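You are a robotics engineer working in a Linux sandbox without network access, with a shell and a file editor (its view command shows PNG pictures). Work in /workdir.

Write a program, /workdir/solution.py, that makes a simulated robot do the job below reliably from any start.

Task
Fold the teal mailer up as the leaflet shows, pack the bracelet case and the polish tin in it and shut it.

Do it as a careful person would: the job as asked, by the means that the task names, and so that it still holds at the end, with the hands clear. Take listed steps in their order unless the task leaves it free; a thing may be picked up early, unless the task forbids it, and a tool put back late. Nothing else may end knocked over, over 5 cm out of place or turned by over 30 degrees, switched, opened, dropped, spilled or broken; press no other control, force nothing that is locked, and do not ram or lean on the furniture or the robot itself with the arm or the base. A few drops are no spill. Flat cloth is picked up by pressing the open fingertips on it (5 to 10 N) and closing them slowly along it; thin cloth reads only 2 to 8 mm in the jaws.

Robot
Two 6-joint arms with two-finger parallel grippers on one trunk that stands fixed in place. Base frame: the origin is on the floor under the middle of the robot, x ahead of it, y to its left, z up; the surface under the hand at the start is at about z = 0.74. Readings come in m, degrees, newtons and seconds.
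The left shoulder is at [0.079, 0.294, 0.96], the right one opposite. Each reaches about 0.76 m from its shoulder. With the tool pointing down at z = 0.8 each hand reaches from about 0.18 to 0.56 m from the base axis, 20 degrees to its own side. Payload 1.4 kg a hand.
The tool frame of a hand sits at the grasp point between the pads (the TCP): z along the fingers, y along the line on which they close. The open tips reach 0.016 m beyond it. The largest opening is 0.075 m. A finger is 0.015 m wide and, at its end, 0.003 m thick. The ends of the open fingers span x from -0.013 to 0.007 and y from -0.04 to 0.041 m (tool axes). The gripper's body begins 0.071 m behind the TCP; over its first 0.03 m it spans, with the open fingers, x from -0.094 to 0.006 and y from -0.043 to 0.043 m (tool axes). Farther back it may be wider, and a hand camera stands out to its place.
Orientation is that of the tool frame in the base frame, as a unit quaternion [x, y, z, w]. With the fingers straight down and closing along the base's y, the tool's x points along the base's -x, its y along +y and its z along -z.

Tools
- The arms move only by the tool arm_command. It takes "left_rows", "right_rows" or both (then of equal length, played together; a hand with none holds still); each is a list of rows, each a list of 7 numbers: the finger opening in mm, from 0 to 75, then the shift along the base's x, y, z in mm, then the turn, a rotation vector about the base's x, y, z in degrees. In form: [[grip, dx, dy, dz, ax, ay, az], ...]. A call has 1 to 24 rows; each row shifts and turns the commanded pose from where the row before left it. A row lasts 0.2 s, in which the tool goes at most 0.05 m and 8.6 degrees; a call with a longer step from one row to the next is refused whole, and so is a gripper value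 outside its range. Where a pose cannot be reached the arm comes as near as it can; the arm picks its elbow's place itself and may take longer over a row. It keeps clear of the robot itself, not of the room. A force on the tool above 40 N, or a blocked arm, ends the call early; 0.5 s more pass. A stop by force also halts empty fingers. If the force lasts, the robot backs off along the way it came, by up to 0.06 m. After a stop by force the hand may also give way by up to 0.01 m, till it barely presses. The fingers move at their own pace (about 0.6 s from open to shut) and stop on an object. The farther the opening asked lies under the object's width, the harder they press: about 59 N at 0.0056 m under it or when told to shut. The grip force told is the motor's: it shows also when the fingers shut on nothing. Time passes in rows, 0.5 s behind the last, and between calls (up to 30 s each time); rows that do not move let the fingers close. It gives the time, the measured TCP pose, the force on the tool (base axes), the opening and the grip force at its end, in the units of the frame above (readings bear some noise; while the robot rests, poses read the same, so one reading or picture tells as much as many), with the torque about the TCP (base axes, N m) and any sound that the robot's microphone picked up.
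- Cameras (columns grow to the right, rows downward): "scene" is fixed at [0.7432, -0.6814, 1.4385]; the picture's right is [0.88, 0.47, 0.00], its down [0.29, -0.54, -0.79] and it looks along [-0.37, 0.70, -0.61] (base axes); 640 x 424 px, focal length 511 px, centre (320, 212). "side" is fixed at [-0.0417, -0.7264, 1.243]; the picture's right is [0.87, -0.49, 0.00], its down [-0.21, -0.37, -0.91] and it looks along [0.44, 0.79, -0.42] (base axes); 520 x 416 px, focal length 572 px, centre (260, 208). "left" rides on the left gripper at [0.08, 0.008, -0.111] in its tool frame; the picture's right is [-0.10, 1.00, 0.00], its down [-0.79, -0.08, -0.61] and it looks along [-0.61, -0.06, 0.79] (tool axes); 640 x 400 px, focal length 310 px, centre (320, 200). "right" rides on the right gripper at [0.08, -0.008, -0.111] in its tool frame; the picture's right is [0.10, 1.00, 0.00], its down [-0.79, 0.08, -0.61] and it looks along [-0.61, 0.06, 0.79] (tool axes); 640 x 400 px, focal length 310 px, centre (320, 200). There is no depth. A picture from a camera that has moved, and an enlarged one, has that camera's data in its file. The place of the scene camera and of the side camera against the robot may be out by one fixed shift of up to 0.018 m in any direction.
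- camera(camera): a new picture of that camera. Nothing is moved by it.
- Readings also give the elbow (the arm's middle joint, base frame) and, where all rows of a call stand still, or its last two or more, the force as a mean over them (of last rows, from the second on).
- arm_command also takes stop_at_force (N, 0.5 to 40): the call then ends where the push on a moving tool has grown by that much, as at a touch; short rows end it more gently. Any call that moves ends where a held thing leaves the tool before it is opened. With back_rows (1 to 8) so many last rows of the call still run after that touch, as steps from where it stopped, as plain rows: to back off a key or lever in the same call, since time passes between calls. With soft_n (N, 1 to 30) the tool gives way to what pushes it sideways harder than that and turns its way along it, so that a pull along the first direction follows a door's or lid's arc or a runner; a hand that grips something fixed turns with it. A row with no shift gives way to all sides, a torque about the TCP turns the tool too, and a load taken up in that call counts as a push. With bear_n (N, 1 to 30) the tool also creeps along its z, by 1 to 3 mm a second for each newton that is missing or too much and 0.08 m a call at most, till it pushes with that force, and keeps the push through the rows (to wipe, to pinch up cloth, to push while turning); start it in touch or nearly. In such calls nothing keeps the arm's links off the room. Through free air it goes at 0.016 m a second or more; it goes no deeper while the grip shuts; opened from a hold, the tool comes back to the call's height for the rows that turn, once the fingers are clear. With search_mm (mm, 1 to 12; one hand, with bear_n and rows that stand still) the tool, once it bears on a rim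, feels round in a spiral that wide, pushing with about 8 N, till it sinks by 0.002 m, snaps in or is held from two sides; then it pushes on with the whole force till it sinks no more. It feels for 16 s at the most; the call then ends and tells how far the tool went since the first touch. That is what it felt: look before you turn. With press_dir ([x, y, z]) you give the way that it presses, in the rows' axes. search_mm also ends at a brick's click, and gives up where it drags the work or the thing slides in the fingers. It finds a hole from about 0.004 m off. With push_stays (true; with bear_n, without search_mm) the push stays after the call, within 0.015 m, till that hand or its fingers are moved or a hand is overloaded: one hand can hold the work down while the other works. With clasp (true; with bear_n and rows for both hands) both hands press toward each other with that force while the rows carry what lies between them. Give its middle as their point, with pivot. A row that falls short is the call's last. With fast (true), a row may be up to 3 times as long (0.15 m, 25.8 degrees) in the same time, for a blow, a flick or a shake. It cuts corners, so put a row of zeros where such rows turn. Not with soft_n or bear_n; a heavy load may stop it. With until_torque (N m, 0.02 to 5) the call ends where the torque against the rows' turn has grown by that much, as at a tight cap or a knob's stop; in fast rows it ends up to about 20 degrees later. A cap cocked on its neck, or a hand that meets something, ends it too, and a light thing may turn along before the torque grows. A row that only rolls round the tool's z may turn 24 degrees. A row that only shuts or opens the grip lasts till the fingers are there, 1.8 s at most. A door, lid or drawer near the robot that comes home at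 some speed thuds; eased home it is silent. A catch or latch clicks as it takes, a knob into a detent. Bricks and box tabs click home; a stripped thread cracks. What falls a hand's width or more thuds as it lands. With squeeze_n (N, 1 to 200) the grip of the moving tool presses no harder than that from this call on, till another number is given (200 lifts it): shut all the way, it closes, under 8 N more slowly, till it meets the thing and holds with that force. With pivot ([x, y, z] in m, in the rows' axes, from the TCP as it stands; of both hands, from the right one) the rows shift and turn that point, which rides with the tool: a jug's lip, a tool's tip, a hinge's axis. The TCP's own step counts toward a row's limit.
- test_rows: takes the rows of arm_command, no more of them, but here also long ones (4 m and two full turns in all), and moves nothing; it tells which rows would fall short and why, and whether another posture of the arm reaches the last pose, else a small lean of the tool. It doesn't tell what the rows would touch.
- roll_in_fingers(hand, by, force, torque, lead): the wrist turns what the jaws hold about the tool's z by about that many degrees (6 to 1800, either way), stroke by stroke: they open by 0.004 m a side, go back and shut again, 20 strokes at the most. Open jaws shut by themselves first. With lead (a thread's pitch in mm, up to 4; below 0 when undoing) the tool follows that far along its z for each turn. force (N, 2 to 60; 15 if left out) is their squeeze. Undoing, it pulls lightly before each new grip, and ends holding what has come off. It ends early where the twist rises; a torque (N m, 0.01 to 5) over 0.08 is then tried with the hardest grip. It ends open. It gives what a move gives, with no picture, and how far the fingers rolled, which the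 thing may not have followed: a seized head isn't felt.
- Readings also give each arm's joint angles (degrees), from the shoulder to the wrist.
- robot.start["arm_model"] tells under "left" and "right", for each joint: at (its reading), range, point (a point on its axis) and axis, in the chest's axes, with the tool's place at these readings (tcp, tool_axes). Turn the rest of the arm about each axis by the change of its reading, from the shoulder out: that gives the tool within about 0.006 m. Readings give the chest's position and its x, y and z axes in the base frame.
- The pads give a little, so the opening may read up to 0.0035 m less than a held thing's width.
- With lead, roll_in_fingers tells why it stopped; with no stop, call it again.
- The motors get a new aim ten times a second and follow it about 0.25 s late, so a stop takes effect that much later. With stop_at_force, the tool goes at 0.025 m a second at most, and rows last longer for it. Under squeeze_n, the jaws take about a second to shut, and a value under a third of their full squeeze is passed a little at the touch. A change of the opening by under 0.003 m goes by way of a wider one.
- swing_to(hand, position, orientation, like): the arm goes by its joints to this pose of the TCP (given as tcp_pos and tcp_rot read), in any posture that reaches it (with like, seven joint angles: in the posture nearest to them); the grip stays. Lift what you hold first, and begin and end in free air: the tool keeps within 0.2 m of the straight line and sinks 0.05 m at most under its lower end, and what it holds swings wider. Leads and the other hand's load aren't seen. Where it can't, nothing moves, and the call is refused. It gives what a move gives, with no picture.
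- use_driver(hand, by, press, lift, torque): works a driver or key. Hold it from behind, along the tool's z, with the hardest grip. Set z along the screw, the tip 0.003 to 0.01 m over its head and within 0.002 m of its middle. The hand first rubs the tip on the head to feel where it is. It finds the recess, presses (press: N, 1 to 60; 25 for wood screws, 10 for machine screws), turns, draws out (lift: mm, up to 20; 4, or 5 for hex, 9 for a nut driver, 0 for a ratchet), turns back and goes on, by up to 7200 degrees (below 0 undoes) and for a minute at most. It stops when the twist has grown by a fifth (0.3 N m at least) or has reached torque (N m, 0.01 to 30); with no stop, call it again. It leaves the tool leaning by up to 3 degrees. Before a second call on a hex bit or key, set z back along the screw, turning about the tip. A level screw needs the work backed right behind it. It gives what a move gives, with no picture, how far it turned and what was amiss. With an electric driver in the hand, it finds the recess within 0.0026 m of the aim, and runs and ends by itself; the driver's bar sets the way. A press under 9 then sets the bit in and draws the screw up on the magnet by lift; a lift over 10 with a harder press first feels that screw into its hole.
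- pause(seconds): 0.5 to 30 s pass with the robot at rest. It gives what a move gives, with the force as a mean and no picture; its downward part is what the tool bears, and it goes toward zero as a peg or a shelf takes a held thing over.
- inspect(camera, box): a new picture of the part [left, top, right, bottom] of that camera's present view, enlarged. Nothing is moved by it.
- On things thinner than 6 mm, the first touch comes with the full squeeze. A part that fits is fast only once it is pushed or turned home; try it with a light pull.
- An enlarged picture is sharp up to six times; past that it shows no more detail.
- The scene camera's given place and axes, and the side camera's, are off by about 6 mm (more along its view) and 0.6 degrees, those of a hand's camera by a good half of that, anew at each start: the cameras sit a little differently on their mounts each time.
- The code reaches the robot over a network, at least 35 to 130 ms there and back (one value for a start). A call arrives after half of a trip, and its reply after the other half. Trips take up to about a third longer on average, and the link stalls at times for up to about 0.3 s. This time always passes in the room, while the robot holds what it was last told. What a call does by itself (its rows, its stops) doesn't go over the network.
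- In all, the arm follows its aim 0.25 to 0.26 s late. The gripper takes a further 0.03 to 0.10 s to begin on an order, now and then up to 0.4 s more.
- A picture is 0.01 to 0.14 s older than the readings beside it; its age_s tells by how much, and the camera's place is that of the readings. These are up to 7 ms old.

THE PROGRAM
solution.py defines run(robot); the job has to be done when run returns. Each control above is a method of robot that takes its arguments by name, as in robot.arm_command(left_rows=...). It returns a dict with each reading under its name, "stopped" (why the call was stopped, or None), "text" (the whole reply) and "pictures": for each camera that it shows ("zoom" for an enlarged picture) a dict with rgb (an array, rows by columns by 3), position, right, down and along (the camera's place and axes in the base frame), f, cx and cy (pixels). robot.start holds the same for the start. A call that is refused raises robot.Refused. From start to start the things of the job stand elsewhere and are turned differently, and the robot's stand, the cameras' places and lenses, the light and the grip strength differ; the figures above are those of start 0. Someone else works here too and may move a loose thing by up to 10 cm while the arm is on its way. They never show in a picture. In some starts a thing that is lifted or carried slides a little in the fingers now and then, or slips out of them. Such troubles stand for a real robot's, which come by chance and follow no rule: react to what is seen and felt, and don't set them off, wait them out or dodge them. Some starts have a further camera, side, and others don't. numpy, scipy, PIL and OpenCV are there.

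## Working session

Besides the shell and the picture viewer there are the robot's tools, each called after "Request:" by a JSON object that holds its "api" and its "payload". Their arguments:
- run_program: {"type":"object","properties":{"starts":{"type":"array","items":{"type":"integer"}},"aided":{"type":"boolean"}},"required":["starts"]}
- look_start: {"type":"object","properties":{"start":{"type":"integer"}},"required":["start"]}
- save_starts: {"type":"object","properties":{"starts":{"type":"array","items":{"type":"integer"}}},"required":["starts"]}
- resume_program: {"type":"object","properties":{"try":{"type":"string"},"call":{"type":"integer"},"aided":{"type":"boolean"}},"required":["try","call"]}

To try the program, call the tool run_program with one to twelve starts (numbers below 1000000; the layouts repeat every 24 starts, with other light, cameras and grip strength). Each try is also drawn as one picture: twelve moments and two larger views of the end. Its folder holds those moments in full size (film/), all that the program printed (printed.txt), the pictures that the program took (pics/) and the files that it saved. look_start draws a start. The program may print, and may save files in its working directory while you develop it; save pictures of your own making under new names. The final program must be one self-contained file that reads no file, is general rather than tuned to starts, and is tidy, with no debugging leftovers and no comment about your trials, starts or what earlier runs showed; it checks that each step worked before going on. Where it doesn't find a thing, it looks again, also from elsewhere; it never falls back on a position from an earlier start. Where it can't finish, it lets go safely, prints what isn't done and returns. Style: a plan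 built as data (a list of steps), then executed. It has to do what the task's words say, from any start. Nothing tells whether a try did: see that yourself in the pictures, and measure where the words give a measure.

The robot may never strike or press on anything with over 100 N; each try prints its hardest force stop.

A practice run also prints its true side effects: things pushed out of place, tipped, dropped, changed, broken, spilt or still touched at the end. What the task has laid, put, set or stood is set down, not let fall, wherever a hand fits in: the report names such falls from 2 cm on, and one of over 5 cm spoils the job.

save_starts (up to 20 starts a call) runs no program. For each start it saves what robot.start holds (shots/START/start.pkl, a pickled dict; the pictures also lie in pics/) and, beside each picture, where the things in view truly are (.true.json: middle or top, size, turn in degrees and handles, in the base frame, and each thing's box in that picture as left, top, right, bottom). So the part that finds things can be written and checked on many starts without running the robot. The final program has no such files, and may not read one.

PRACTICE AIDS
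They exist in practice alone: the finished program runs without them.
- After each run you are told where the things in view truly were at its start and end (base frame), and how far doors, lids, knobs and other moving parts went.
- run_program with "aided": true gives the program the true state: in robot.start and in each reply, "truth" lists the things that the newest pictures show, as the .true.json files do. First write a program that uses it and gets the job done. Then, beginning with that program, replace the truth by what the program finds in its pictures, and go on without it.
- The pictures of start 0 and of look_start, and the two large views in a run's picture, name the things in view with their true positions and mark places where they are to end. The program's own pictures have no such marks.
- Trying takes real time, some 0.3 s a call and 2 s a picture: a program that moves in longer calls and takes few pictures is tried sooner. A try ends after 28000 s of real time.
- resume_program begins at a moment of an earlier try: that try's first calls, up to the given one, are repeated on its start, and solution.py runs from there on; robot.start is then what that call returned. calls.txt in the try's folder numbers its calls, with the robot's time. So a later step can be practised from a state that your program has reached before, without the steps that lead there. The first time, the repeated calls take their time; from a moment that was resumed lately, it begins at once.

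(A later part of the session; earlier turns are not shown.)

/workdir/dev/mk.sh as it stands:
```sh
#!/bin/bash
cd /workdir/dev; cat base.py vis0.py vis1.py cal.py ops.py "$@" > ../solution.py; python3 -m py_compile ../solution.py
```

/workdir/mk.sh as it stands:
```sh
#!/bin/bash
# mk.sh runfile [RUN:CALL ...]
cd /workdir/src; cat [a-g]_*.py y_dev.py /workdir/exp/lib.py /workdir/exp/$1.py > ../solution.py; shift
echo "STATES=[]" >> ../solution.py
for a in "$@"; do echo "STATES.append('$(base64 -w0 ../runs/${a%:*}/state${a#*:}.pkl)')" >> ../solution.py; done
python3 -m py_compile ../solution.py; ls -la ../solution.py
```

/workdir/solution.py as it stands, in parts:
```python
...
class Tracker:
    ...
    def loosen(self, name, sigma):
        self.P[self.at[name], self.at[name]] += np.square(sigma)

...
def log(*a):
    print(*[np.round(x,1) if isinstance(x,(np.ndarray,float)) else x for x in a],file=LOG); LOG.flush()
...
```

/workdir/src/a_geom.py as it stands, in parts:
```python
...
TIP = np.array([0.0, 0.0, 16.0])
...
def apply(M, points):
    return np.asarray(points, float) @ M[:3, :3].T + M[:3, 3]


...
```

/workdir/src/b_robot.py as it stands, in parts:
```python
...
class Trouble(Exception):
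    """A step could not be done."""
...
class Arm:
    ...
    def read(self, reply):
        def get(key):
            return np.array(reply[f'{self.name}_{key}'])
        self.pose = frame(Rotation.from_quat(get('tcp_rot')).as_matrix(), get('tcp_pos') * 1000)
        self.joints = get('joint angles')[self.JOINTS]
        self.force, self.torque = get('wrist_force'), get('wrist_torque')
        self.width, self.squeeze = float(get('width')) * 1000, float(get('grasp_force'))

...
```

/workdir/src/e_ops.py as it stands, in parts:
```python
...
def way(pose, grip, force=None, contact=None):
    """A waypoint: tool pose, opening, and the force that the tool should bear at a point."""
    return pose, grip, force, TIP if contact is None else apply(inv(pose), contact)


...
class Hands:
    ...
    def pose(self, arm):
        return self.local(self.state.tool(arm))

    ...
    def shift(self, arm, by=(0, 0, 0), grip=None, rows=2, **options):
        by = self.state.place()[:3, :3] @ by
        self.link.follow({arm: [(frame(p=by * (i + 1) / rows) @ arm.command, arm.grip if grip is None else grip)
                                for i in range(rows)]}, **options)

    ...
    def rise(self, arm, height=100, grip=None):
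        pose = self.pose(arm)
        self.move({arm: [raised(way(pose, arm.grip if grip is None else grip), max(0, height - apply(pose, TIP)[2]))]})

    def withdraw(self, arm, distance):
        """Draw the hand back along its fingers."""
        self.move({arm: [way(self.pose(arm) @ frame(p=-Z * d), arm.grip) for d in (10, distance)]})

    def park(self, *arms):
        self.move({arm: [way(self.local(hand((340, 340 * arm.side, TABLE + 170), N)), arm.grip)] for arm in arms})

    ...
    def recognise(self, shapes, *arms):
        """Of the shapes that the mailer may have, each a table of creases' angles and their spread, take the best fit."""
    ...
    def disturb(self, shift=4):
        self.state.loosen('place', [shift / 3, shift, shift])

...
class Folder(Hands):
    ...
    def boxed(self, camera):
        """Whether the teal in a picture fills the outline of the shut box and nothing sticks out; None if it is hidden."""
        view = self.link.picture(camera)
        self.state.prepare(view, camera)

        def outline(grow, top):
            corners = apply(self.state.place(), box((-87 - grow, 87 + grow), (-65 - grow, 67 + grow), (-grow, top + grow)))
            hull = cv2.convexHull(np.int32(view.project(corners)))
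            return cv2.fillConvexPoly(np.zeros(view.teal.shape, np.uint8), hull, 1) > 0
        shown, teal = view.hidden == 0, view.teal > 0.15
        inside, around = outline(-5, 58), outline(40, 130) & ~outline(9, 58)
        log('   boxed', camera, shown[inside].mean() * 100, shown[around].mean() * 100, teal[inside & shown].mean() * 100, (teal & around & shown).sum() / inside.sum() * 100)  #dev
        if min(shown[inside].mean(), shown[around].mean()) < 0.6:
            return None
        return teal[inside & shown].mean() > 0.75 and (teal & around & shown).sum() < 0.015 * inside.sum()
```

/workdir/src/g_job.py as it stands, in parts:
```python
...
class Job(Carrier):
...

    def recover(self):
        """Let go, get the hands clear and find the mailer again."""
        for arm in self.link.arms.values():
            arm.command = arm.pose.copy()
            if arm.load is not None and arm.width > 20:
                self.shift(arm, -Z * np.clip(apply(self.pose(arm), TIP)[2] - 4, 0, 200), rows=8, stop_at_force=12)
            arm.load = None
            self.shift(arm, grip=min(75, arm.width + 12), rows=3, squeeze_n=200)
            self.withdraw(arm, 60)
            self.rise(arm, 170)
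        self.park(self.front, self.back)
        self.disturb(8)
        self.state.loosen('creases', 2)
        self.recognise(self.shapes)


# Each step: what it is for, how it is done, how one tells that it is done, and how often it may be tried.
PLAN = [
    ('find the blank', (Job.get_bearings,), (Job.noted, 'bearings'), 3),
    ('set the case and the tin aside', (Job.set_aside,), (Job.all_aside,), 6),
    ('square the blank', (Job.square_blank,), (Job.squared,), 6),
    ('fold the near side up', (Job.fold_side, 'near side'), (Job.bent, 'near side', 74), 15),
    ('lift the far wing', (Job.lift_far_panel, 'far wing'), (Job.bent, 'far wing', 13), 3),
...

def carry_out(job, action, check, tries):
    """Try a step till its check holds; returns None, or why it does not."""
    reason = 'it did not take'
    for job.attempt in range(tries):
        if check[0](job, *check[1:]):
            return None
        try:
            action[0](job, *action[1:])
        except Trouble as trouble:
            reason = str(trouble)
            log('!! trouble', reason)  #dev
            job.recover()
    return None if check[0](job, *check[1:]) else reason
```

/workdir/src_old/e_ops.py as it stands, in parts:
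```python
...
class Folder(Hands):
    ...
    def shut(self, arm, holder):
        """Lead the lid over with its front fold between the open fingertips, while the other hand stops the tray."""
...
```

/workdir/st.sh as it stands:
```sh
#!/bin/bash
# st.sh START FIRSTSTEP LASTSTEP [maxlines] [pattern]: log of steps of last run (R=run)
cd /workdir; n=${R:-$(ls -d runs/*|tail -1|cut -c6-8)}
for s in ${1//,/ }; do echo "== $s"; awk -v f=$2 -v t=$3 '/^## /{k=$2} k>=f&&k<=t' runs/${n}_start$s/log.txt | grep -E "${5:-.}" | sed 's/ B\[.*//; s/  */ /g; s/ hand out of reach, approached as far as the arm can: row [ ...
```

```bash
cd /workdir; cat src/a_geom.py src/b_robot.py; cat src/y_dev.py; cat exp/b.py; cat exp/lib.py | head -50
```

```text
"""Fold the teal mailer, pack the bracelet case and the polish tin, and shut it.

Lengths are in mm and angles in degrees. The mailer's own frame lies in the middle of its floor:
N points to the side nearer the robot, V towards the lid and Z up.
"""
import re

import cv2
import numpy as np
from scipy.optimize import least_squares
from scipy.spatial.transform import Rotation

N, V, Z = np.eye(3)
TABLE = 740.0
HALF_CARD = 0.8
TIP = np.array([0.0, 0.0, 16.0])


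# ---------------------------------------------------------------- geometry

def sind(a):
    return np.sin(np.radians(a))


def cosd(a):
    return np.cos(np.radians(a))


def unit(v):
    v = np.asarray(v, float)
    return v / (np.linalg.norm(v, axis=-1, keepdims=True) + 1e-12)


def rot(vector):
    return cv2.Rodrigues(np.radians(np.asarray(vector, float)))[0]


def rotvec(R):
    return np.degrees(Rotation.from_matrix(R).as_rotvec())


def frame(R=np.eye(3), p=(0, 0, 0)):
    M = np.eye(4)
    M[:3, :3], M[:3, 3] = R, p
    return M


def inv(M):
    return frame(M[:3, :3].T, -M[:3, :3].T @ M[:3, 3])


def apply(M, points):
    return np.asarray(points, float) @ M[:3, :3].T + M[:3, 3]


def about(centre, vector, shift=0):
    """The motion that turns by a rotation vector about a point and then shifts."""
    R, centre = rot(vector), np.asarray(centre, float)
    return frame(R, centre - R @ centre + shift)


def steps(first, last, size):
    return np.linspace(first, last, int(abs(last - first) / size) + 2)


def gap(points, point):
    """Level distance from the convex hull of some points to another; below zero inside."""
    return -cv2.pointPolygonTest(cv2.convexHull(np.float32(points[:, :2])), (float(point[0]), float(point[1])), True)


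def hand(at, bulk, along=-Z, side=None, opening=0):
    """Tool pose with the fingertips at a point, pointing along a direction, the wrist's bulk towards another.

    With a side, it is the pad of the finger on that side that lies at the point.
    """
    z = unit(along)
    x = unit(np.dot(bulk, z) * z - bulk)
    R = np.array([x, np.cross(z, x), z]).T
    pad = 0 if side is None else np.sign(R[:, 1] @ side) * opening / 2
    return frame(R, np.asarray(at, float) - R @ (TIP + [0, pad, 0]))


def lean(towards, angle):
    """Direction of fingers that point down and, by an angle, towards a level direction."""
    return np.asarray(towards) * sind(angle) - Z * cosd(angle)


# ---------------------------------------------------------------- the robot

class Trouble(Exception):
    """A step could not be done."""


class Bump(Trouble):
    """A move was stopped by force."""


class Arm:
    JOINTS = [0, 1, 3, 4, 5, 6]
    STIFFNESS = np.array([70, 70, 70, 35, 10, 10.0])
    EASY_RANGE = np.array([[-140, -80, 36, -83, 10, -113], [160, 110, 141, 83, 170, 113]])

    def __init__(self, name, start):
        model = start['arm_model'][name]
        chest = frame(np.array(start['chest axes']).T, np.array(start['chest position']) * 1000)
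        self.name, self.side = name, 1 if name == 'left' else -1
        self.zero = np.array(model['at'])[self.JOINTS]
        self.points = apply(chest, np.array(model['point'])[self.JOINTS] * 1000)
        self.axes = unit(np.array(model['axis'])[self.JOINTS] @ chest[:3, :3].T)
        self.read(start)
        self.home, self.command, self.grip = self.pose.copy(), self.pose.copy(), 75.0
        self.easy_joints, self.shoulder = self.joints, self.points[0]
        self.lens_shift, self.load = np.zeros(3), None

    def read(self, reply):
        def get(key):
            return np.array(reply[f'{self.name}_{key}'])
        self.pose = frame(Rotation.from_quat(get('tcp_rot')).as_matrix(), get('tcp_pos') * 1000)
        self.joints = get('joint angles')[self.JOINTS]
        self.force, self.torque = get('wrist_force'), get('wrist_torque')
        self.width, self.squeeze = float(get('width')) * 1000, float(get('grasp_force'))

    def chain(self, joints):
        """Tool pose, joint axes and points on them at these joint angles."""
        M, axes, points = np.eye(4), [], []
        for axis, point, turn in zip(self.axes, self.points, joints - self.zero):
            axes.append(M[:3, :3] @ axis)
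            points.append(apply(M, point))
            M = M @ about(point, axis * turn)
        return M @ self.home, np.array(axes), np.array(points)

    def solve(self, goal, joints):
        """Joint angles for a tool pose, and whether they reach it."""
        for _ in range(30):
            M, axes, points = self.chain(joints)
            error = np.r_[goal[:3, 3] - M[:3, 3], 200 * cv2.Rodrigues(goal[:3, :3] @ M[:3, :3].T)[0].ravel()]
            if np.abs(error).max() < 0.05:
                break
            J = np.c_[np.cross(axes, M[:3, 3] - points), 200 * axes].T
            step = np.degrees(np.linalg.solve(J.T @ J + 25 * np.eye(6), J.T @ error))
            joints = joints + step * min(1, 25 / np.abs(step).max())
        return joints, np.abs(error).max() < 1

    def margin(self, *poses):
        """Degrees that the joints have to spare at the worst of these tool poses."""
        least, joints = np.inf, self.easy_joints
        for pose in poses:
            joints, reached = self.solve(pose, joints)
            if not reached:
                return -90.0
            least = min(least, (joints - self.EASY_RANGE[0]).min(), (self.EASY_RANGE[1] - joints).min())
        return least


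class Link:
    """Calls to the robot; keeps the arms' readings and commanded poses."""

    def __init__(self, robot):
        self.robot = robot
        self.arms = {name: Arm(name, robot.start) for name in ('left', 'right')}
        self.text, self.clicks = '', 0

    def call(self, control, **arguments):
        reply = getattr(self.robot, control)(**arguments)
        if 'left_tcp_pos' in reply:
            self.text = reply['text']
            self.clicks += sum(line.count('click') for line in self.text.splitlines() if line.startswith('heard'))
            for arm in self.arms.values():
                arm.read(reply)
        return reply

    def picture(self, camera, box=None):
        if box is None:
            reply = self.call('camera', camera=camera)
        else:
            reply = self.call('inspect', camera=camera, box=[int(b) for b in box])
        return View(next(iter(reply['pictures'].values())))

    def follow(self, ways, step=35, turn=8, **options):
        """Lead each arm through its list of (commanded pose, opening); what cannot be reached is skipped."""
        paths, setbacks = {arm: self.divide(arm, way, step, turn) for arm, way in ways.items()}, 0
        while any(paths.values()) and setbacks < 4:
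            count = min(24, max(map(len, paths.values())))
            parts = {arm: (path + (path[-1:] or [(arm.command, arm.grip)]) * count)[:count] for arm, path in paths.items()}
            paths = {arm: path[count:] for arm, path in paths.items()}
            if not self.play(parts, options):
                paths = {arm: self.divide(arm, self.remainder(arm, parts[arm]) + path, step, turn) for arm, path in paths.items()}
                setbacks += 1

    @staticmethod
    def distance(A, B, step, turn):
        return max(np.linalg.norm(B[:3, 3] - A[:3, 3]) / step, np.linalg.norm(rotvec(B[:3, :3] @ A[:3, :3].T)) / turn)

    def divide(self, arm, way, step, turn):
        path, last, grip = [], arm.command, arm.grip
        for pose, opening in way:
            count = int(self.distance(last, pose, step, turn)) + 1
            spin, shift = rotvec(pose[:3, :3] @ last[:3, :3].T), pose[:3, 3] - last[:3, 3]
            for s in np.arange(1, count + 1) / count:
                path.append((about(last[:3, 3], s * spin, s * shift) @ last, grip + s * (opening - grip)))
            last, grip = pose, opening
        return path

    def remainder(self, arm, part):
        reached = int(np.argmin([self.distance(arm.command, pose, 1, 0.3) for pose, _ in part]))
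        return part[min(reached + 2 * ('out of reach' in self.text), len(part) - 1):]

    def play(self, parts, options):
        """One call; False if it ended early without a bump."""
        rows, lags = {}, {arm: frame(p=arm.command[:3, 3] - arm.pose[:3, 3]) for arm in parts}
        for arm, part in parts.items():
            rows[arm.name + '_rows'] = [
                [float(x) for x in (np.clip(grip, 0, 75), *(B[:3, 3] - A[:3, 3]), *rotvec(B[:3, :3] @ A[:3, :3].T))]
                for A, (B, grip) in zip([arm.command] + [pose for pose, _ in part], part)]
        stopped = self.call('arm_command', **rows, **options)['stopped']
        short = dict(re.findall(r'(left|right) hand out of reach[^:]*: row (\d+)', self.text))
        count = max(map(len, parts.values()))
        played = min(map(int, short.values()), default=count)
        for arm, part in parts.items():
            arm.command, arm.grip = part[played - 1]
            if arm.name in short:
                arm.command = min(arm.pose.copy(), lags[arm] @ arm.pose, key=lambda pose: self.distance(pose, arm.command, 1, 90))
        if not stopped:
            return played == count
        for arm in self.arms.values():
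            arm.command = arm.pose.copy()
        if 'left the tool' not in stopped and 'stop_at_force' not in options:
            raise Bump(stopped)
        return 'stop_at_force' in options

import pickle,io,base64,time
np.set_printoptions(precision=1,suppress=True,linewidth=200)
LOG=open('log.txt','w'); CALLS=[0]; TRUTH={}; JOB=[None]; ROBOT=[None]; OVER=[True]
def log(*a):
    print(*[np.round(x,1) if isinstance(x,(np.ndarray,float)) else x for x in a],file=LOG); LOG.flush()
def short(n): return ''.join(w[0] for w in n.split()) if ' ' in n else n
class Spy:
    Refused=Exception
    def __init__(s,r): s.r=r; s.start=r.start; s.Refused=r.Refused; ROBOT[0]=s
    def __getattr__(s,name):
        def f(**k):
            r=getattr(s.r,name)(**k); CALLS[0]+=1; j=JOB[0]
            if r.get('truth'):
                t=r['truth']; t=t['things'] if isinstance(t,dict) else t
                if r.get('pictures'): TRUTH['new']={x['name']:x for x in t}; TRUTH.update(TRUTH['new'])
            ex=[l for l in r['text'].split('\n') if not l.startswith(('time:','left_','right_','chest ','stops so far','left joints allow','right joints allow','truth'))]
            if ex and name not in('camera','inspect'): log('  [%d]'%CALLS[0],' | '.join(ex)[:230])
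            if 'time' in r: TRUTH['time']=r['time']
            return r
        return f
def true_angles(j,new=True):
    nf={'right':'near','left':'far'} if j.state.mirror[1,1]>0 else {'right':'far','left':'near'}; out={}
    for n,x in (TRUTH.get('new',{}) if new else TRUTH).items():
        if n.startswith('teal mailer ') and 'now' in x:
            w=n[12:].replace('lid flap','flap').replace('lid wing','wing').split(); w[0]=nf.get(w[0],w[0]); out[' '.join(w)]=x['now']
    return out
_play=Link.play
def play(s,parts,*a):
    try: return _play(s,parts,*a)
    finally:
        j=JOB[0]
        for arm in parts: open('data.txt','a').write(repr([CALLS[0],arm.name,parts[arm][-1][0].tolist(),arm.pose.tolist(),arm.joints.tolist(),arm.force.tolist(),arm.torque.tolist(),apply(j.pose(arm),TIP).tolist(),arm.width,arm.squeeze])+'\n')
Link.play=play
_update=Tracker.update; SEEN={}
def update(s,view,camera):
    j=JOB[0]; arm=s.link.arms.get(camera); before=j.pose(arm) if arm else None; p0=s['place']; sh=_update(s,view,camera); ta=true_angles(j); txt=[]
    for n in CREASES:
        if n in ta and (abs(ta[n]-SEEN.get(n,0))>1.5 or abs(ta[n]-s[n])>4) and s.sigma(n)<15: txt.append('%s=%.0f/%.0f~%.0f'%(short(n),ta[n],s[n],s.sigma(n))); SEEN[n]=ta[n]
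    m=TRUTH.get('new',{}).get('teal mailer')
    if m:
        tr=np.array([(m['yaw']+90)%180-90,m['centre'][0]*1000,m['centre'][1]*1000]); txt.append('B%s err%s'%(tr.round(),(s['place']-tr).round()))
        if m['tilt']: txt.append('TILT %s'%m['tilt'])
    if arm: now=j.pose(arm); txt.append('d%s %.1f'%((apply(now,TIP)-apply(before,TIP)).round(),np.linalg.norm(rotvec(now[:3,:3]@before[:3,:3].T))))
    log(CALLS[0],camera,'%.2f'%sh,*txt)
    if OVER[0]:
        i,p,n,o,J=s.linearise(view,camera); im=np.uint8(view.rgb[...,::-1]).copy(); im[view.hidden>0]//=2
        for q,f in zip(p,o): cv2.circle(im,tuple(np.int32(q*8)),7,(0,0,255) if f else (0,255,255),-1,cv2.LINE_AA,3)
        cv2.imwrite('o%03d_%s.png'%(CALLS[0],camera),im[::-1,::-1] if arm else im)
    return sh
Tracker.update=update
def peek(j,tag,arm=None,at=None,half=170,cam='scene'):
    at=(apply(j.pose(arm),TIP) if arm else np.zeros(3)) if at is None else np.array(at,float)
    cam=cam if cam in j.fixed else 'scene'; v=j.fixed[cam]; P=apply(j.state.place(),at); p=v.project(P); w=half*v.focal/v.depth(P)
    view=j.link.picture(cam,[*np.maximum(p-[w,.66*w],0),*np.minimum(p+[w,.66*w],v.size)]); cv2.imwrite('v%03d_%s.png'%(CALLS[0],tag),np.uint8(view.rgb[...,::-1]))
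    ta=true_angles(j); txt=['%s=%.0f'%(short(n),x) for n,x in ta.items() if abs(x-SEEN.get(n,0))>1.5]; SEEN.update(ta); m=TRUTH.get('new',{}).get('teal mailer',{})
    log(CALLS[0],'>>',tag,*txt,'tilt %s'%m['tilt'] if m.get('tilt') else '',*(('F',(j.state.place()[:3,:3].T@arm.force).round(),'tip',apply(j.pose(arm),TIP).round(),'w',arm.width) if arm else ()))
Hands.peek=peek
Hands.peek_scan=lambda j,n,b,m:log('   scan',short(n),b,'true',true_angles(j,False).get(n),'margin',m)
def cheat(j):
    for n,x in true_angles(j,False).items(): j.state.expect(n,x,1)
def begin(robot,cls):
    j=JOB[0]=cls(Spy(robot)); return j
def save(j):
    class P(pickle.Pickler):
        def persistent_id(s,o):
            if o is ROBOT[0]: return 'robot'
            if isinstance(o,type) and globals().get(o.__name__) is o and o.__module__==Hands.__module__: return o.__name__
            if o is red_tint or o is blue_tint: return o.__name__
            if isinstance(o,np.ndarray) and o.size>50000 and o.dtype!=bool: return 'none'
    with open(f'state{CALLS[0]}.pkl','wb') as f: j.table.grid=None; P(f).dump((j,CALLS[0],SEEN)); j.table.grid=Table().grid
    log('saved',CALLS[0],'t',TRUTH.get('time'))
def restore(robot):
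    spy=Spy(robot)
    class U(pickle.Unpickler):
        def persistent_load(s,p): return spy if p=='robot' else None if p=='none' else globals()[p]
    j,CALLS[0],seen=min((U(io.BytesIO(base64.b64decode(x))).load() for x in STATES),key=lambda x:sum(np.abs(a.pose[:3,3]-1000*np.array(robot.start[n+'_tcp_pos'])).sum()+np.abs(a.joints-np.array(robot.start[n+'_joint angles'])[a.JOINTS]).sum() for n,a in x[0].link.arms.items())); SEEN.update(seen); JOB[0]=j
    if hasattr(j,'table'): j.table.grid=Table().grid
    return j
def peek_thing(j,t,score):
    x=TRUTH.get('new',{}).get(t.name); p=t.pose[:3,3]
    log('   thing',t.name[:3],'%.2f'%score,p[:2].round(),*(('err',(p-np.array(x['centre'])*1000-[0,0,8.5]).round(),'tilt',x['tilt']) if x else ()))
Hands.peek_thing=peek_thing
def steps_run(j,first=0,last=99):
    import traceback
    for i,(what,action,check,tries) in enumerate(PLAN):
        if first<=i<=last:
            log('##',i,what,'t=%.0f'%TRUTH.get('time',0)); c=CALLS[0]
            try: r=carry_out(j,action,check,tries)
            except Exception: r=traceback.format_exc()
            if CALLS[0]>c and not r: j.next_step=i+1; save(j)
            if r: log('!! FAILED',i,what,r); print('FAILED',i,what,r[-300:]); return False
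    return True
_scan=Tracker.scan
def scan(s,view,camera,name,angles):
    j=JOB[0]; r=j.link.robot; j.link.robot=None
    keep={k:getattr(view,k) for k in('pose','given','focal','centre','size')}
    pickle.dump((dict(x=s.x,P=s.P,pivot=s.pivot,mirror=s.mirror),{n:a.__dict__ for n,a in s.link.arms.items()},keep,cv2.imencode('.png',np.uint8(view.rgb+.5))[1],camera,name,true_angles(j,False)),open('scan%03d.pkl'%CALLS[0],'wb'))
    j.link.robot=r; return _scan(s,view,camera,name,angles)
Tracker.scan=scan
def resync(j,robot,call):
    CALLS[0]=call
    for a in j.link.arms.values(): a.read(robot.start); a.command=a.pose.copy(); a.grip=a.width
def run(robot):
    if robot.start['time']<1:
        j=begin(robot,Job); steps_run(j,0,99); return
    j=restore(robot); n=getattr(j,'next_step',20 if robot.start['time']>700 else 11)
    steps_run(j,n,{}.get(n,99))
def adopt(old):
    j=Job.__new__(Job); j.__dict__.update(old.__dict__); JOB[0]=j; j.table=Table(); j.done=set(); j.attempt=0; j.edge=300
    j.things={'bracelet case':Thing('bracelet case',125,42,red_tint),'polish tin':Thing('polish tin',52,52,blue_tint)}
    j.link.clicks=2
    for n,a in j.link.arms.items():
        a.side=1 if n=='left' else -1; a.load=None; a.shoulder=a.points[0]; a.easy_joints=np.array([0,20,90,70,90,0.])
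    for v in j.fixed.values(): v.given=v.pose
    return j
```

```bash
cd /workdir; sed -n 278,362p src/e_ops.py; cat src/f_pack.py
```

```text
    def grasp_wall(self, arm, name, v, bulk, pitch):
        """Shut the fingers on a side wall; returns the tool's pose there."""
        out = outward(name)

        def at(grip, angle=None):
            angle = self.state[name] if angle is None else angle
            return way(hand((86 + 40 * cosd(angle)) * out + v * V + 28 * Z, bulk, lean(bulk, pitch)), grip)
        self.approach(arm, at(40), 60, squeeze_n=200)
        self.move({arm: [at(40)]})
        self.settle(arm, at(40))
        self.shift(arm, grip=0, rows=1, squeeze_n=40)
        self.shift(arm, rows=2)
        if not 0.2 < arm.width < 5:
            raise Trouble(f'the fingers did not take the {name}')
        return at(0, 90)[0]

    def hoist(self, arm, wall, pose, bends, holder=None):
        """Lift the tray by its gripped wall while the first panel named stays on the table; the creases bend by so much."""
        name, angles = next(iter(bends)), self.state['creases']
        change = np.array([bends.get(crease, 0) for crease in CREASES])
        lying, held = (list(PANELS).index(n) for n in (name, wall))

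        def wall_frame(part):
            frames = CARD.frames(np.eye(4), angles + part * change)
            return inv(frames[lying]) @ frames[held]
        start = CARD.frames(np.eye(4), angles)[lying]
        points = [way(start @ wall_frame(part) @ inv(start @ wall_frame(0)) @ pose, 0) for part in np.linspace(0, 1, 11)]
        self.move({arm: points})
        self.settle(arm, points[-1])
        self.wait(4)
        self.peek('hoisted', arm, half=300)  #dev
        held_fast = arm.width > 0.2
        if holder:
            self.rise(holder, 90)
        self.move({arm: points[::-1]})
        self.disturb(5)
        self.state.loosen(wall, 3)
        self.state.expect(name, 0.6 * bends[name] - 6, 99)
        if not held_fast:
            raise Trouble(f'the {wall} slipped from the fingers')

    def straighten(self, arm, name):
        """Hold a side wall that has sagged a little beyond upright."""
        pose = self.grasp_wall(arm, name, -10, V, 27)
        _, hinge, axis, _ = PANELS[name]
        point = way(about(hinge, axis * 4) @ pose, 0)
        self.move({arm: [way(pose, 0), point]})
        self.wait(3)
        self.peek('straight', arm)  #dev
        self.let_go(arm)
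        self.measure(arm, name, 87)

    def let_go(self, arm):
        self.shift(arm, grip=40, rows=3, squeeze_n=200)
        self.rise(arm, 90)
        self.disturb(6)
        for name in ('near side', 'far side'):
            self.state.loosen(name, 4)

    def ear(self, arm, name, peak):
        """Push an ear round with a fingertip near the table, the hand leaning outward."""
        out, along = outward(PANELS[name][0]), outward(name)

        def at(angle, height=6, clear=0, opening=32, push=0):
            roll, yaw = np.interp(angle, [60, 110], [7, 0]), np.interp(angle, [0, 60], [30 if out[0] > 0 else 10, 35])
            (ear, face), (line, normal) = ((along * cosd(a) - out * sind(a), out * cosd(a) + along * sind(a)) for a in (angle, yaw))
            spot = 86 * out + 62.2 * along + Z * height + ear * np.interp(angle, [30, 110], [55, 45])
            spot = spot + face * (1 + clear + np.interp(angle - yaw, [0, 60, 120], [0, 8, 7]))
            return way(hand(spot, -line, lean(-line, 32) - normal * sind(roll), normal, opening), opening, face * push)
        start = self.state[name] - 4
        outside = (start, 6, 24, 55) if start < 30 else (start, 6, 12)
        self.approach(arm, at(*outside), 75, squeeze_n=200)
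        self.move({arm: [at(*outside)]})
        self.settle(arm, at(*outside))
        self.move({arm: [at(a, push=np.interp(a, [0, 10, 80, 130], [0, 5, 4, 1])) for a in steps(start, peak, 10.5)]})
        self.settle(arm, at(peak))
        self.wait(6)
        self.peek('peak', arm)  #dev
        rest = 0.577 * peak - 10
        self.move({arm: [at(a) for a in np.linspace(peak, rest, 8)] + [at(rest, 80)]})
        self.disturb()
        self.state.loosen(PANELS[name][0], 5)
        self.measure(arm, name, 82)

    @staticmethod
# ---------------------------------------------------------------- picking up and setting down

class Carrier(Folder):
    GRASP_DEPTH = 12

    def see(self, camera):
        view = self.link.picture(camera)
        self.state.prepare(view, camera)
        return view

    def go(self, arm, poses, grip, **options):
        """Move through tool poses of the base frame."""
        self.move({arm: [way(self.local(pose), grip) for pose in poses]}, **options)

    def find(self, thing):
        """Look for a thing with every camera, then with each hand's from several places."""
        places = [None] + [(arm, hand((x, y * arm.side, TABLE + 210), bulk, lean(bulk, 10)))
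                           for x, y, turn in ((300, 300, 0), (330, 330, 45), (300, 230, -45)) for arm in self.link.arms.values()
                           for bulk in [rot(turn * arm.side * Z) @ N]]
        for place in places:
            if place:
                self.go(place[0], [place[1]], 75)
            cameras = [place[0].name] if place else [*self.fixed, *self.link.arms]
            score, pose = max((thing.spot(self.see(camera)) for camera in cameras), key=lambda found: found[0])
            if place:
                self.park(place[0])
            if score > 0.4:
                thing.pose = pose
                self.peek_thing(thing, score)  #dev
                return
        thing.ruled_out = []
        raise Trouble(f'the {thing.name} was not found')

    def sight(self, arm, thing):
        """Look at a thing from the hand; returns how far it is from where it was thought to be, or None."""
        score, pose = thing.spot(self.see(arm.name), thing.pose[:2, 3], 230)
        if score < 0.35:
            return None
        moved, thing.pose = np.linalg.norm(pose[:3, 3] - thing.pose[:3, 3]), pose
        self.peek_thing(thing, score)  #dev
        return moved if score > 0.6 else max(moved, 20)

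    def choose_grasp(self, arm, thing, others):
        """(tool pose, pitch) of the most upright grasp that the arm can reach, or None."""
        middle = thing.pose[:3, 3] - Z * self.GRASP_DEPTH
        radial = unit((middle - arm.shoulder) * [1, 1, 0])
        bulks = [rot(turn * Z) @ radial for turn in (0, 30, -30, 60, -60, 90, -90)] if thing.round else [
            s * thing.pose[:3, 0] for s in (1, -1)]
        options = []
        for pitch in (0, 15, 30):
            for bulk in bulks:
                pose = hand(middle, bulk, lean(bulk, pitch))
                if arm.margin(pose, frame(p=Z * 70) @ pose) > 3:
                    fingers = [middle + s * (thing.width / 2 + 14) * pose[:3, 1] for s in (1, -1)]
                    room = min([12] + [gap(other.footprint(), finger) for other in others for finger in fingers])
                    options.append((pitch - 5 * room + 0.1 * len(options), pose, pitch))
        return min(options, key=lambda option: option[0])[1:] if options else None

    def tow(self, arm, thing):
        """Draw a thing that is too far or too near to a better place with a fingertip on its top."""
        offset = (thing.pose[:3, 3] - arm.shoulder) * [1, 1, 0]
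        radial, far = unit(offset), np.linalg.norm(offset) > 380
        heading, length = radial * (-120 if far else 85), thing.pose[:3, 0]
        spot = thing.pose[:3, 3] + np.sign(length @ heading) * length * (thing.length - thing.width) * 0.3

        def at(height, part=0):
            return hand(spot + Z * height + heading * part, radial, lean(radial, 35 if far else -10))
        if arm.margin(at(0)) < -15:
            thing.ruled_out.append(thing.pose[:3, 3])
            raise Trouble(f'the {thing.name} cannot be reached')
        self.go(arm, [at(50), at(10)], 0, squeeze_n=200)
        self.go(arm, [at(-13), at(-13, 1), at(10, 1)], 0, step=14)
        self.go(arm, [at(80, 1.3)], 75)
        thing.pose = frame(p=heading * 0.9) @ thing.pose
        self.sight(arm, thing)

    def pick(self, arm, thing, others):
        """Take a thing up by its middle; returns the hand's pitch."""
        height = 75
        for _ in range(8):
            grasp = self.choose_grasp(arm, thing, others)
            if grasp is None:
                self.tow(arm, thing)
                continue
            self.hover(arm, way(self.local(frame(p=Z * height) @ grasp[0]), 75), squeeze_n=200)
            moved = self.sight(arm, thing)
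            if moved is None:
                thing.ruled_out.append(thing.pose[:3, 3])
                raise Trouble(f'the {thing.name} is not where it was seen')
            if height < 75 and moved < 8:
                break
            height = 35 if moved < 25 else 75
        else:
            raise Trouble(f'the hand could not get over the {thing.name}')
        pose, pitch = self.choose_grasp(arm, thing, others) or grasp
        if np.linalg.norm(rotvec(pose[:3, :3] @ grasp[0][:3, :3].T)) > 12:
            pose, pitch = frame(p=thing.pose[:3, 3] - Z * self.GRASP_DEPTH - apply(grasp[0], TIP)) @ grasp[0], grasp[1]
        self.go(arm, [frame(p=Z * 20) @ pose, pose], min(75, thing.width + 22), step=15)
        self.settle(arm, way(self.local(pose), 0))
        self.shift(arm, grip=0, rows=1, squeeze_n=40)
        self.shift(arm, rows=2)
        thing.in_hand = inv(pose) @ frame(hand((0, 0, 0), -pose[:3, 0] * [1, 1, 0], Z)[:3, :3], thing.pose[:3, 3])
        arm.load = apply(thing.in_hand, np.r_[thing.outline, thing.outline - Z * thing.HEIGHT])
        self.check_hold(arm, thing)
        self.go(arm, [frame(p=Z * 35) @ pose], 0, step=15)
        self.check_hold(arm, thing)
        return pitch

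    def check_hold(self, arm, thing):
        if abs(arm.width - thing.width + 1) > 5:
            raise Trouble(f'the fingers do not hold the {thing.name}')

    def slid(self, arm, thing):
        """How far the thing has slid along the jaws, in the tool's frame."""
        load, arm.load = arm.load, None
        view, plane = self.see(arm.name), self.state.tool(arm) @ thing.in_hand
        arm.load = load
        score, pose = thing.match(view, plane, thing.length * 0.53 + 50, 1, [0])
        log('   in hand', score, apply(inv(plane), pose[:3, 3]), arm.width)  #dev
        return thing.in_hand[:3, 0] * apply(inv(plane), pose[:3, 3])[0] * (score > 0.3)

    def set_down(self, arm, thing, goal, height, opening):
        """Carry the thing at a height to a tool pose, given as a function, and let go once it stands."""
        self.rise(arm, height)
        self.go(arm, [frame(p=Z * height) @ goal()], 0)
        self.check_hold(arm, thing)
        if height > 50:
            self.look(arm)
        pose = goal() @ frame(p=-self.slid(arm, thing))
        self.go(arm, [frame(p=Z * height) @ pose], 0)
        self.settle(arm, raised(way(self.local(pose), 0), height))
        self.go(arm, [frame(p=Z * 8) @ pose], 0, step=15)
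        self.settle(arm, raised(way(self.local(pose), 0), 8))
        self.check_hold(arm, thing)
        self.shift(arm, -Z * 11)
        self.peek('set', arm)  #dev
        self.shift(arm, grip=thing.width + opening, rows=4, squeeze_n=200)
        arm.load, thing.pose = None, goal() @ thing.in_hand
        self.withdraw(arm, height + 10)
```

```bash
cd /workdir; ./st.sh 6 4 5 60 '##|scan|peak|hoisted|search|!!|\['; ./st.sh 6 18 19 60 '##|scan|peak|hoisted|search|!!|\[|B\['
```

```text
== 6
## 4 lift the far wing t=182
149 left 0.87 ns=86/87~0
 [154] left OOR joint 4 at its end (1 is at the shoulder); short by 0.008 m and 2.0 degrees)
157 >> hoisted fw=31 ns=83 lid=14 bw=-14 tilt 32 F [ 7 -4 -2] tip [ 27 -35 128] w 1.3
 [159] left OOR joint 4 at its end (1 is at the shoulder); short by 0.002 m and 5.0 degrees)
163 right 0.88 bw=-0/-0~0 lid=0/-0~0 ns=86/89~0 fs=7/8~1
 scan fw 12.5 true 15.1 margin 5.7
164 scene 0.85
 scan fw 12.5 true 15.1 margin 5.4
165 side 0.88
 scan fw 12.5 true 15.1 margin 19.4
170 left 0.59 fw=2/1~1
 [175] left OOR joint 4 at its end (1 is at the shoulder); short by 0.006 m and 2.0 degrees)
 [176] left OOR joint 4 at its end (1 is at the shoulder); short by 0.004 m and 0.0 degrees)
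 [177] left OOR joint 4 at its end (1 is at the shoulder); short by 0.009 m and 1.0 degrees)
179 >> hoisted fw=34 ns=83 lid=12 bw=-13 fs=24 tilt 35 F [ 3 -1 -1] tip [ 33 -34 131] w 1.3
 [181] left OOR joint 4 at its end (1 is at the shoulder); short by 0.008 m and 2.0 degrees)
185 right 0.91 bw=0/-0~0 lid=0/-0~0 ns=86/90~0 fs=10/11~1
 scan fw 15.0 true 17.0 margin 6.9
186 scene 0.85 ns=86/91~0
 scan fw 15.0 true 17.0 margin 6.4
187 side 0.82
 scan fw 15.0 true 17.0 margin 16.9
## 5 fold the far side up t=239
192 left 0.93 fw=17/17~1
199 >> peak F [-1 0 1] tip [ -9 -41 16] w 75.2
202 left 0.88
 scan fs 5.0 true 10.1 margin 2.9
203 scene 0.86
 scan fs 7.5 true 10.1 margin 6.8
204 side 0.85
 scan fs 10.0 true 10.1 margin 17.2
205 right 0.58
 scan fs 10.0 true 10.1 margin 26.0
211 left 0.00 fs=4/10~3
212 scene 0.73 fs=4/10~3
213 left 0.00 fs=4/10~3
221 >> hoisted ns=74 fs=44 bw=7 fw=29 lid=2 tilt 44 F [10 -3 -2] tip [ 31 -36 140] w 0.8
226 left 0.83 bw=0/-0~0 lid=0/-0~0 ns=86/87~0 fw=17/17~1
 scan fs 25.0 true 22.3 margin 6.8
227 scene 0.88
 scan fs 32.5 true 22.3 margin 13.9
232 left 0.95 fs=22/23~1
239 >> peak fs=142 ffe=-5 fbe=-5 F [-4 1 1] tip [-17 -39 22] w 75.1
242 left 0.94 ffe=-1/3~2 fbe=-1/1~1
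 scan fs 82.5 true 83.8 margin 18.6
== 6
## 18 fold the far wing t=602
431 right 0.00 fbe=96/92~0
432 scene 0.00 fbe=96/92~0
433 side 0.00 fbe=96/92~0
 search 0.2 [ 6 446 28]
 search 0.5 [ 6 446 28]
436 side 0.93 fbe=96/92~3
437 right 0.76 fbe=96/91~2
444 >> peak fw=130 fbe=98 F [-3 -0 1] tip [-30 201 13] w 75.1
447 right 0.88
 scan fw 75.0 true 76.3 margin 13.8
448 scene 0.88
 scan fw 75.0 true 76.2 margin 13.8
449 side 0.92
 scan fw 75.0 true 76.2 margin 19.8
450 left 0.86
 scan fw 75.0 true 76.2 margin 19.8
452 right 0.73
 scan fw 75.0 true 76.2 margin 34.8
459 right 0.00 fbe=93/96~1 fw=76/75~3
460 scene 0.00
461 side 0.00
 search 0.2 [ 6 458 20]
 search 0.5 [ 6 458 20]
464 side 0.92
465 right 0.80
472 >> peak fw=158 F [-3 1 3] tip [-23 203 10] w 75.1
475 right 0.83
 scan fw 92.5 true 92.4 margin 23.7
## 19 lift the back wall t=676
479 left 0.85
 [484] left OOR joint 4 at its end (1 is at the shoulder); short by 0.006 m and 3.0 degrees)
 [485] left OOR joint 4 at its end (1 is at the shoulder); short by 0.003 m and 6.0 degrees)
 [486] left OOR joint 4 at its end (1 is at the shoulder); short by 0.004 m and 6.0 degrees)
 [487] left OOR joint 4 at its end (1 is at the shoulder); short by 0.009 m and 7.0 degrees)
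490 >> hoisted bw=35 lid=6 fw=92 tilt 41 F [-3 5 1] tip [92 20 75] w 0.8
 [491] left OOR joint 4 at its end (1 is at the shoulder); short by 0.001 m and 5.0 degrees)
498 left 0.71 lid=-1/2~0
 scan bw 7.5 true 10.4 margin 77.3
501 left 0.82 wt=89/82~4 bw=10/9~0
509 >> hoisted bw=50 tilt 50 F [ 1 -3 1] tip [87 37 75] w 1.0
516 left 0.91 wt=89/82~4
 scan bw 17.5 true 19.3 margin 96.1
```

```bash
cd /workdir; ./st.sh 12 18 18 60 '##|scan|peak|hoisted|search|!!|\[|B\['; ./st.sh 21,12 5 5 60 '##|scan|peak|hoisted|search|!!|  \['
```

```text
== 12
## 18 fold the far wing t=560
435 left 0.76 ns=91/89~0 nbe=84/91~0
442 >> peak fw=125 F [-5 1 0] tip [-32 203 13] w 74.8
445 left 0.86 nbe=84/91~0
 scan fw 72.5 true 72.6 margin 14.2
446 scene 0.90 nbe=84/91~0
 scan fw 72.5 true 72.6 margin 35.3
453 left 0.00 nbe=84/91~0 fw=72/72~3
454 scene 0.00 nbe=84/91~0
455 side 0.00 nbe=84/91~0
 search 0.3 [ -6 390 -28]
457 scene 0.90
458 left 0.84
465 >> peak fw=141 F [-5 1 2] tip [-28 203 10] w 74.8
468 left 0.86
 scan fw 85.0 true 82.0 margin 18.9
475 left 0.00 nbe=82/86~2 fw=82/85~3
476 scene 0.00
477 side 0.64
478 left 0.86
485 >> peak fw=149 F [-3 0 4] tip [-27 203 10] w 74.7
488 left 0.82
 scan fw 90.0 true 87.6 margin 21.1
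== 21
## 5 fold the far side up t=263
225 >> hoisted ns=72 fs=48 bw=8 fw=33 lid=3 tilt 48 F [ 3 -2 -2] tip [ 29 -37 139] w 1.4
 scan fs 27.5 true 24.6 margin 19.0
242 >> peak fs=140 ffe=-3 fbe=-3 F [-4 0 1] tip [-22 -39 20] w 74.8
 scan fs 80.0 true 82.6 margin 32.2
== 12
## 5 fold the far side up t=254
236 >> hoisted ns=70 fs=48 bw=8 fw=33 lid=3 tilt 48 F [ 2 -1 -3] tip [ 27 -36 138] w 1.3
 scan fs 25.0 true 24.6 margin 11.2
253 >> peak fs=140 ffe=-3 fbe=-3 F [-3 0 2] tip [-22 -38 20] w 74.9
 scan fs 80.0 true 82.4 margin 25.5
```

```bash
cd /workdir; python3 - <<'E'
import re
p='src/e_ops.py'; s=open(p).read()
s=s.replace("if min(shown[inside].mean(), shown[around].mean()) < 0.6:","if shown[inside].mean() < 0.6 or shown[around].mean() < 0.4:")
s=s.replace("(teal & around & shown).sum() < 0.015 * inside.sum()","(teal & around & shown).sum() < 0.1 * inside.sum()")
open(p,'w').write(s)
p='src/b_robot.py'; s=open(p).read()
s=s.replace("""        reply = getattr(self.robot, control)(**arguments)
""","""        try:
            reply = getattr(self.robot, control)(**arguments)
        except self.robot.Refused as refusal:
            raise Trouble(f'the robot refused a call ({refusal})') from refusal
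""")
open(p,'w').write(s)
p='src/a_geom.py'; s=open(p).read()
s=s.replace("import re\n","import re\nfrom contextlib import suppress\n")
open(p,'w').write(s)
p='src/g_job.py'; s=open(p).read()
a=s.index("    def recover(self):"); b=s.index("# Each step:")
s=s[:a]+'''    def stand_clear(self):
        """Put down what is carried, let go and take the hands out of the way."""
        for arm in self.link.arms.values():
            arm.command = arm.pose.copy()
            if arm.load is not None and arm.width > 20:
                self.shift(arm, -Z * np.clip(apply(self.pose(arm), TIP)[2] - 4, 0, 200), rows=8, stop_at_force=12)
            arm.load = None
            with suppress(Bump):
                self.shift(arm, grip=min(75, arm.width + 12), rows=3, squeeze_n=200)
            with suppress(Bump):
                self.withdraw(arm, 60)
            with suppress(Bump):
                self.rise(arm, 170)
        self.park(self.front, self.back)

    def recover(self):
        """Get clear and find the mailer again."""
        self.stand_clear()
        self.disturb(8)
        self.state.loosen('creases', 2)
        self.recognise(self.shapes)


'''+s[b:]
a=s.index("def carry_out(")
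s=s[:a]+'''def carry_out(job, action, check, tries):
    """Try a step till its check holds; returns None, or why it does not."""
    reason = 'it did not take'
    for job.attempt in range(tries):
        if check[0](job, *check[1:]):
            return None
        try:
            action[0](job, *action[1:])
        except (Trouble, np.linalg.LinAlgError) as trouble:
            reason = str(trouble)
            log('!! trouble', reason)  #dev
            with suppress(Trouble):
                job.recover()
    return None if check[0](job, *check[1:]) else reason


def run(robot):
    job = Job(robot)
    for index, (purpose, *step) in enumerate(PLAN):
        reason = carry_out(job, *step)
        if reason:
            with suppress(Trouble):
                job.stand_clear()
            print(f'Could not {purpose}: {reason}.')
            print('Not done:', '; '.join(left[0] for left in PLAN[index:]) + '.')
            return
    print('The mailer is folded, packed and shut.')
'''
open(p,'w').write(s)
E
cat > fin.sh <<'E'
#!/bin/bash
# fin.sh: build the tidy solution.py
cd /workdir/src; python3 - <<'P'
import glob,re
parts=[''.join(l for l in open(f) if not l.rstrip().endswith('#dev')).strip('\n') for f in sorted(glob.glob('[a-g]_*.py'))]
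open('../solution.py','w').write('\n\n\n'.join(parts)+'\n')
P
cd ..; python3 -m py_compile solution.py; grep -nE "log\(|peek|#dev" solution.py; wc solution.py; python3 -m pyflakes solution.py 2>/dev/null
E
chmod +x fin.sh; ./fin.sh; cp solution.py final_v1.py; ./mk.sh b
```

```text
288:            logs = np.log(self.rgb + 12)
304:        colours = np.log(sample(self.rgb, pixels[:, None] + offsets[:, None] * normals[:, None]) + 12)
661:        colour = np.log(sample(view.rgb, pixels) + 12)
 1869 11320 94785 solution.py
-rw-r--r-- 1 agent agent 104605 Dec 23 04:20 ../solution.py
```

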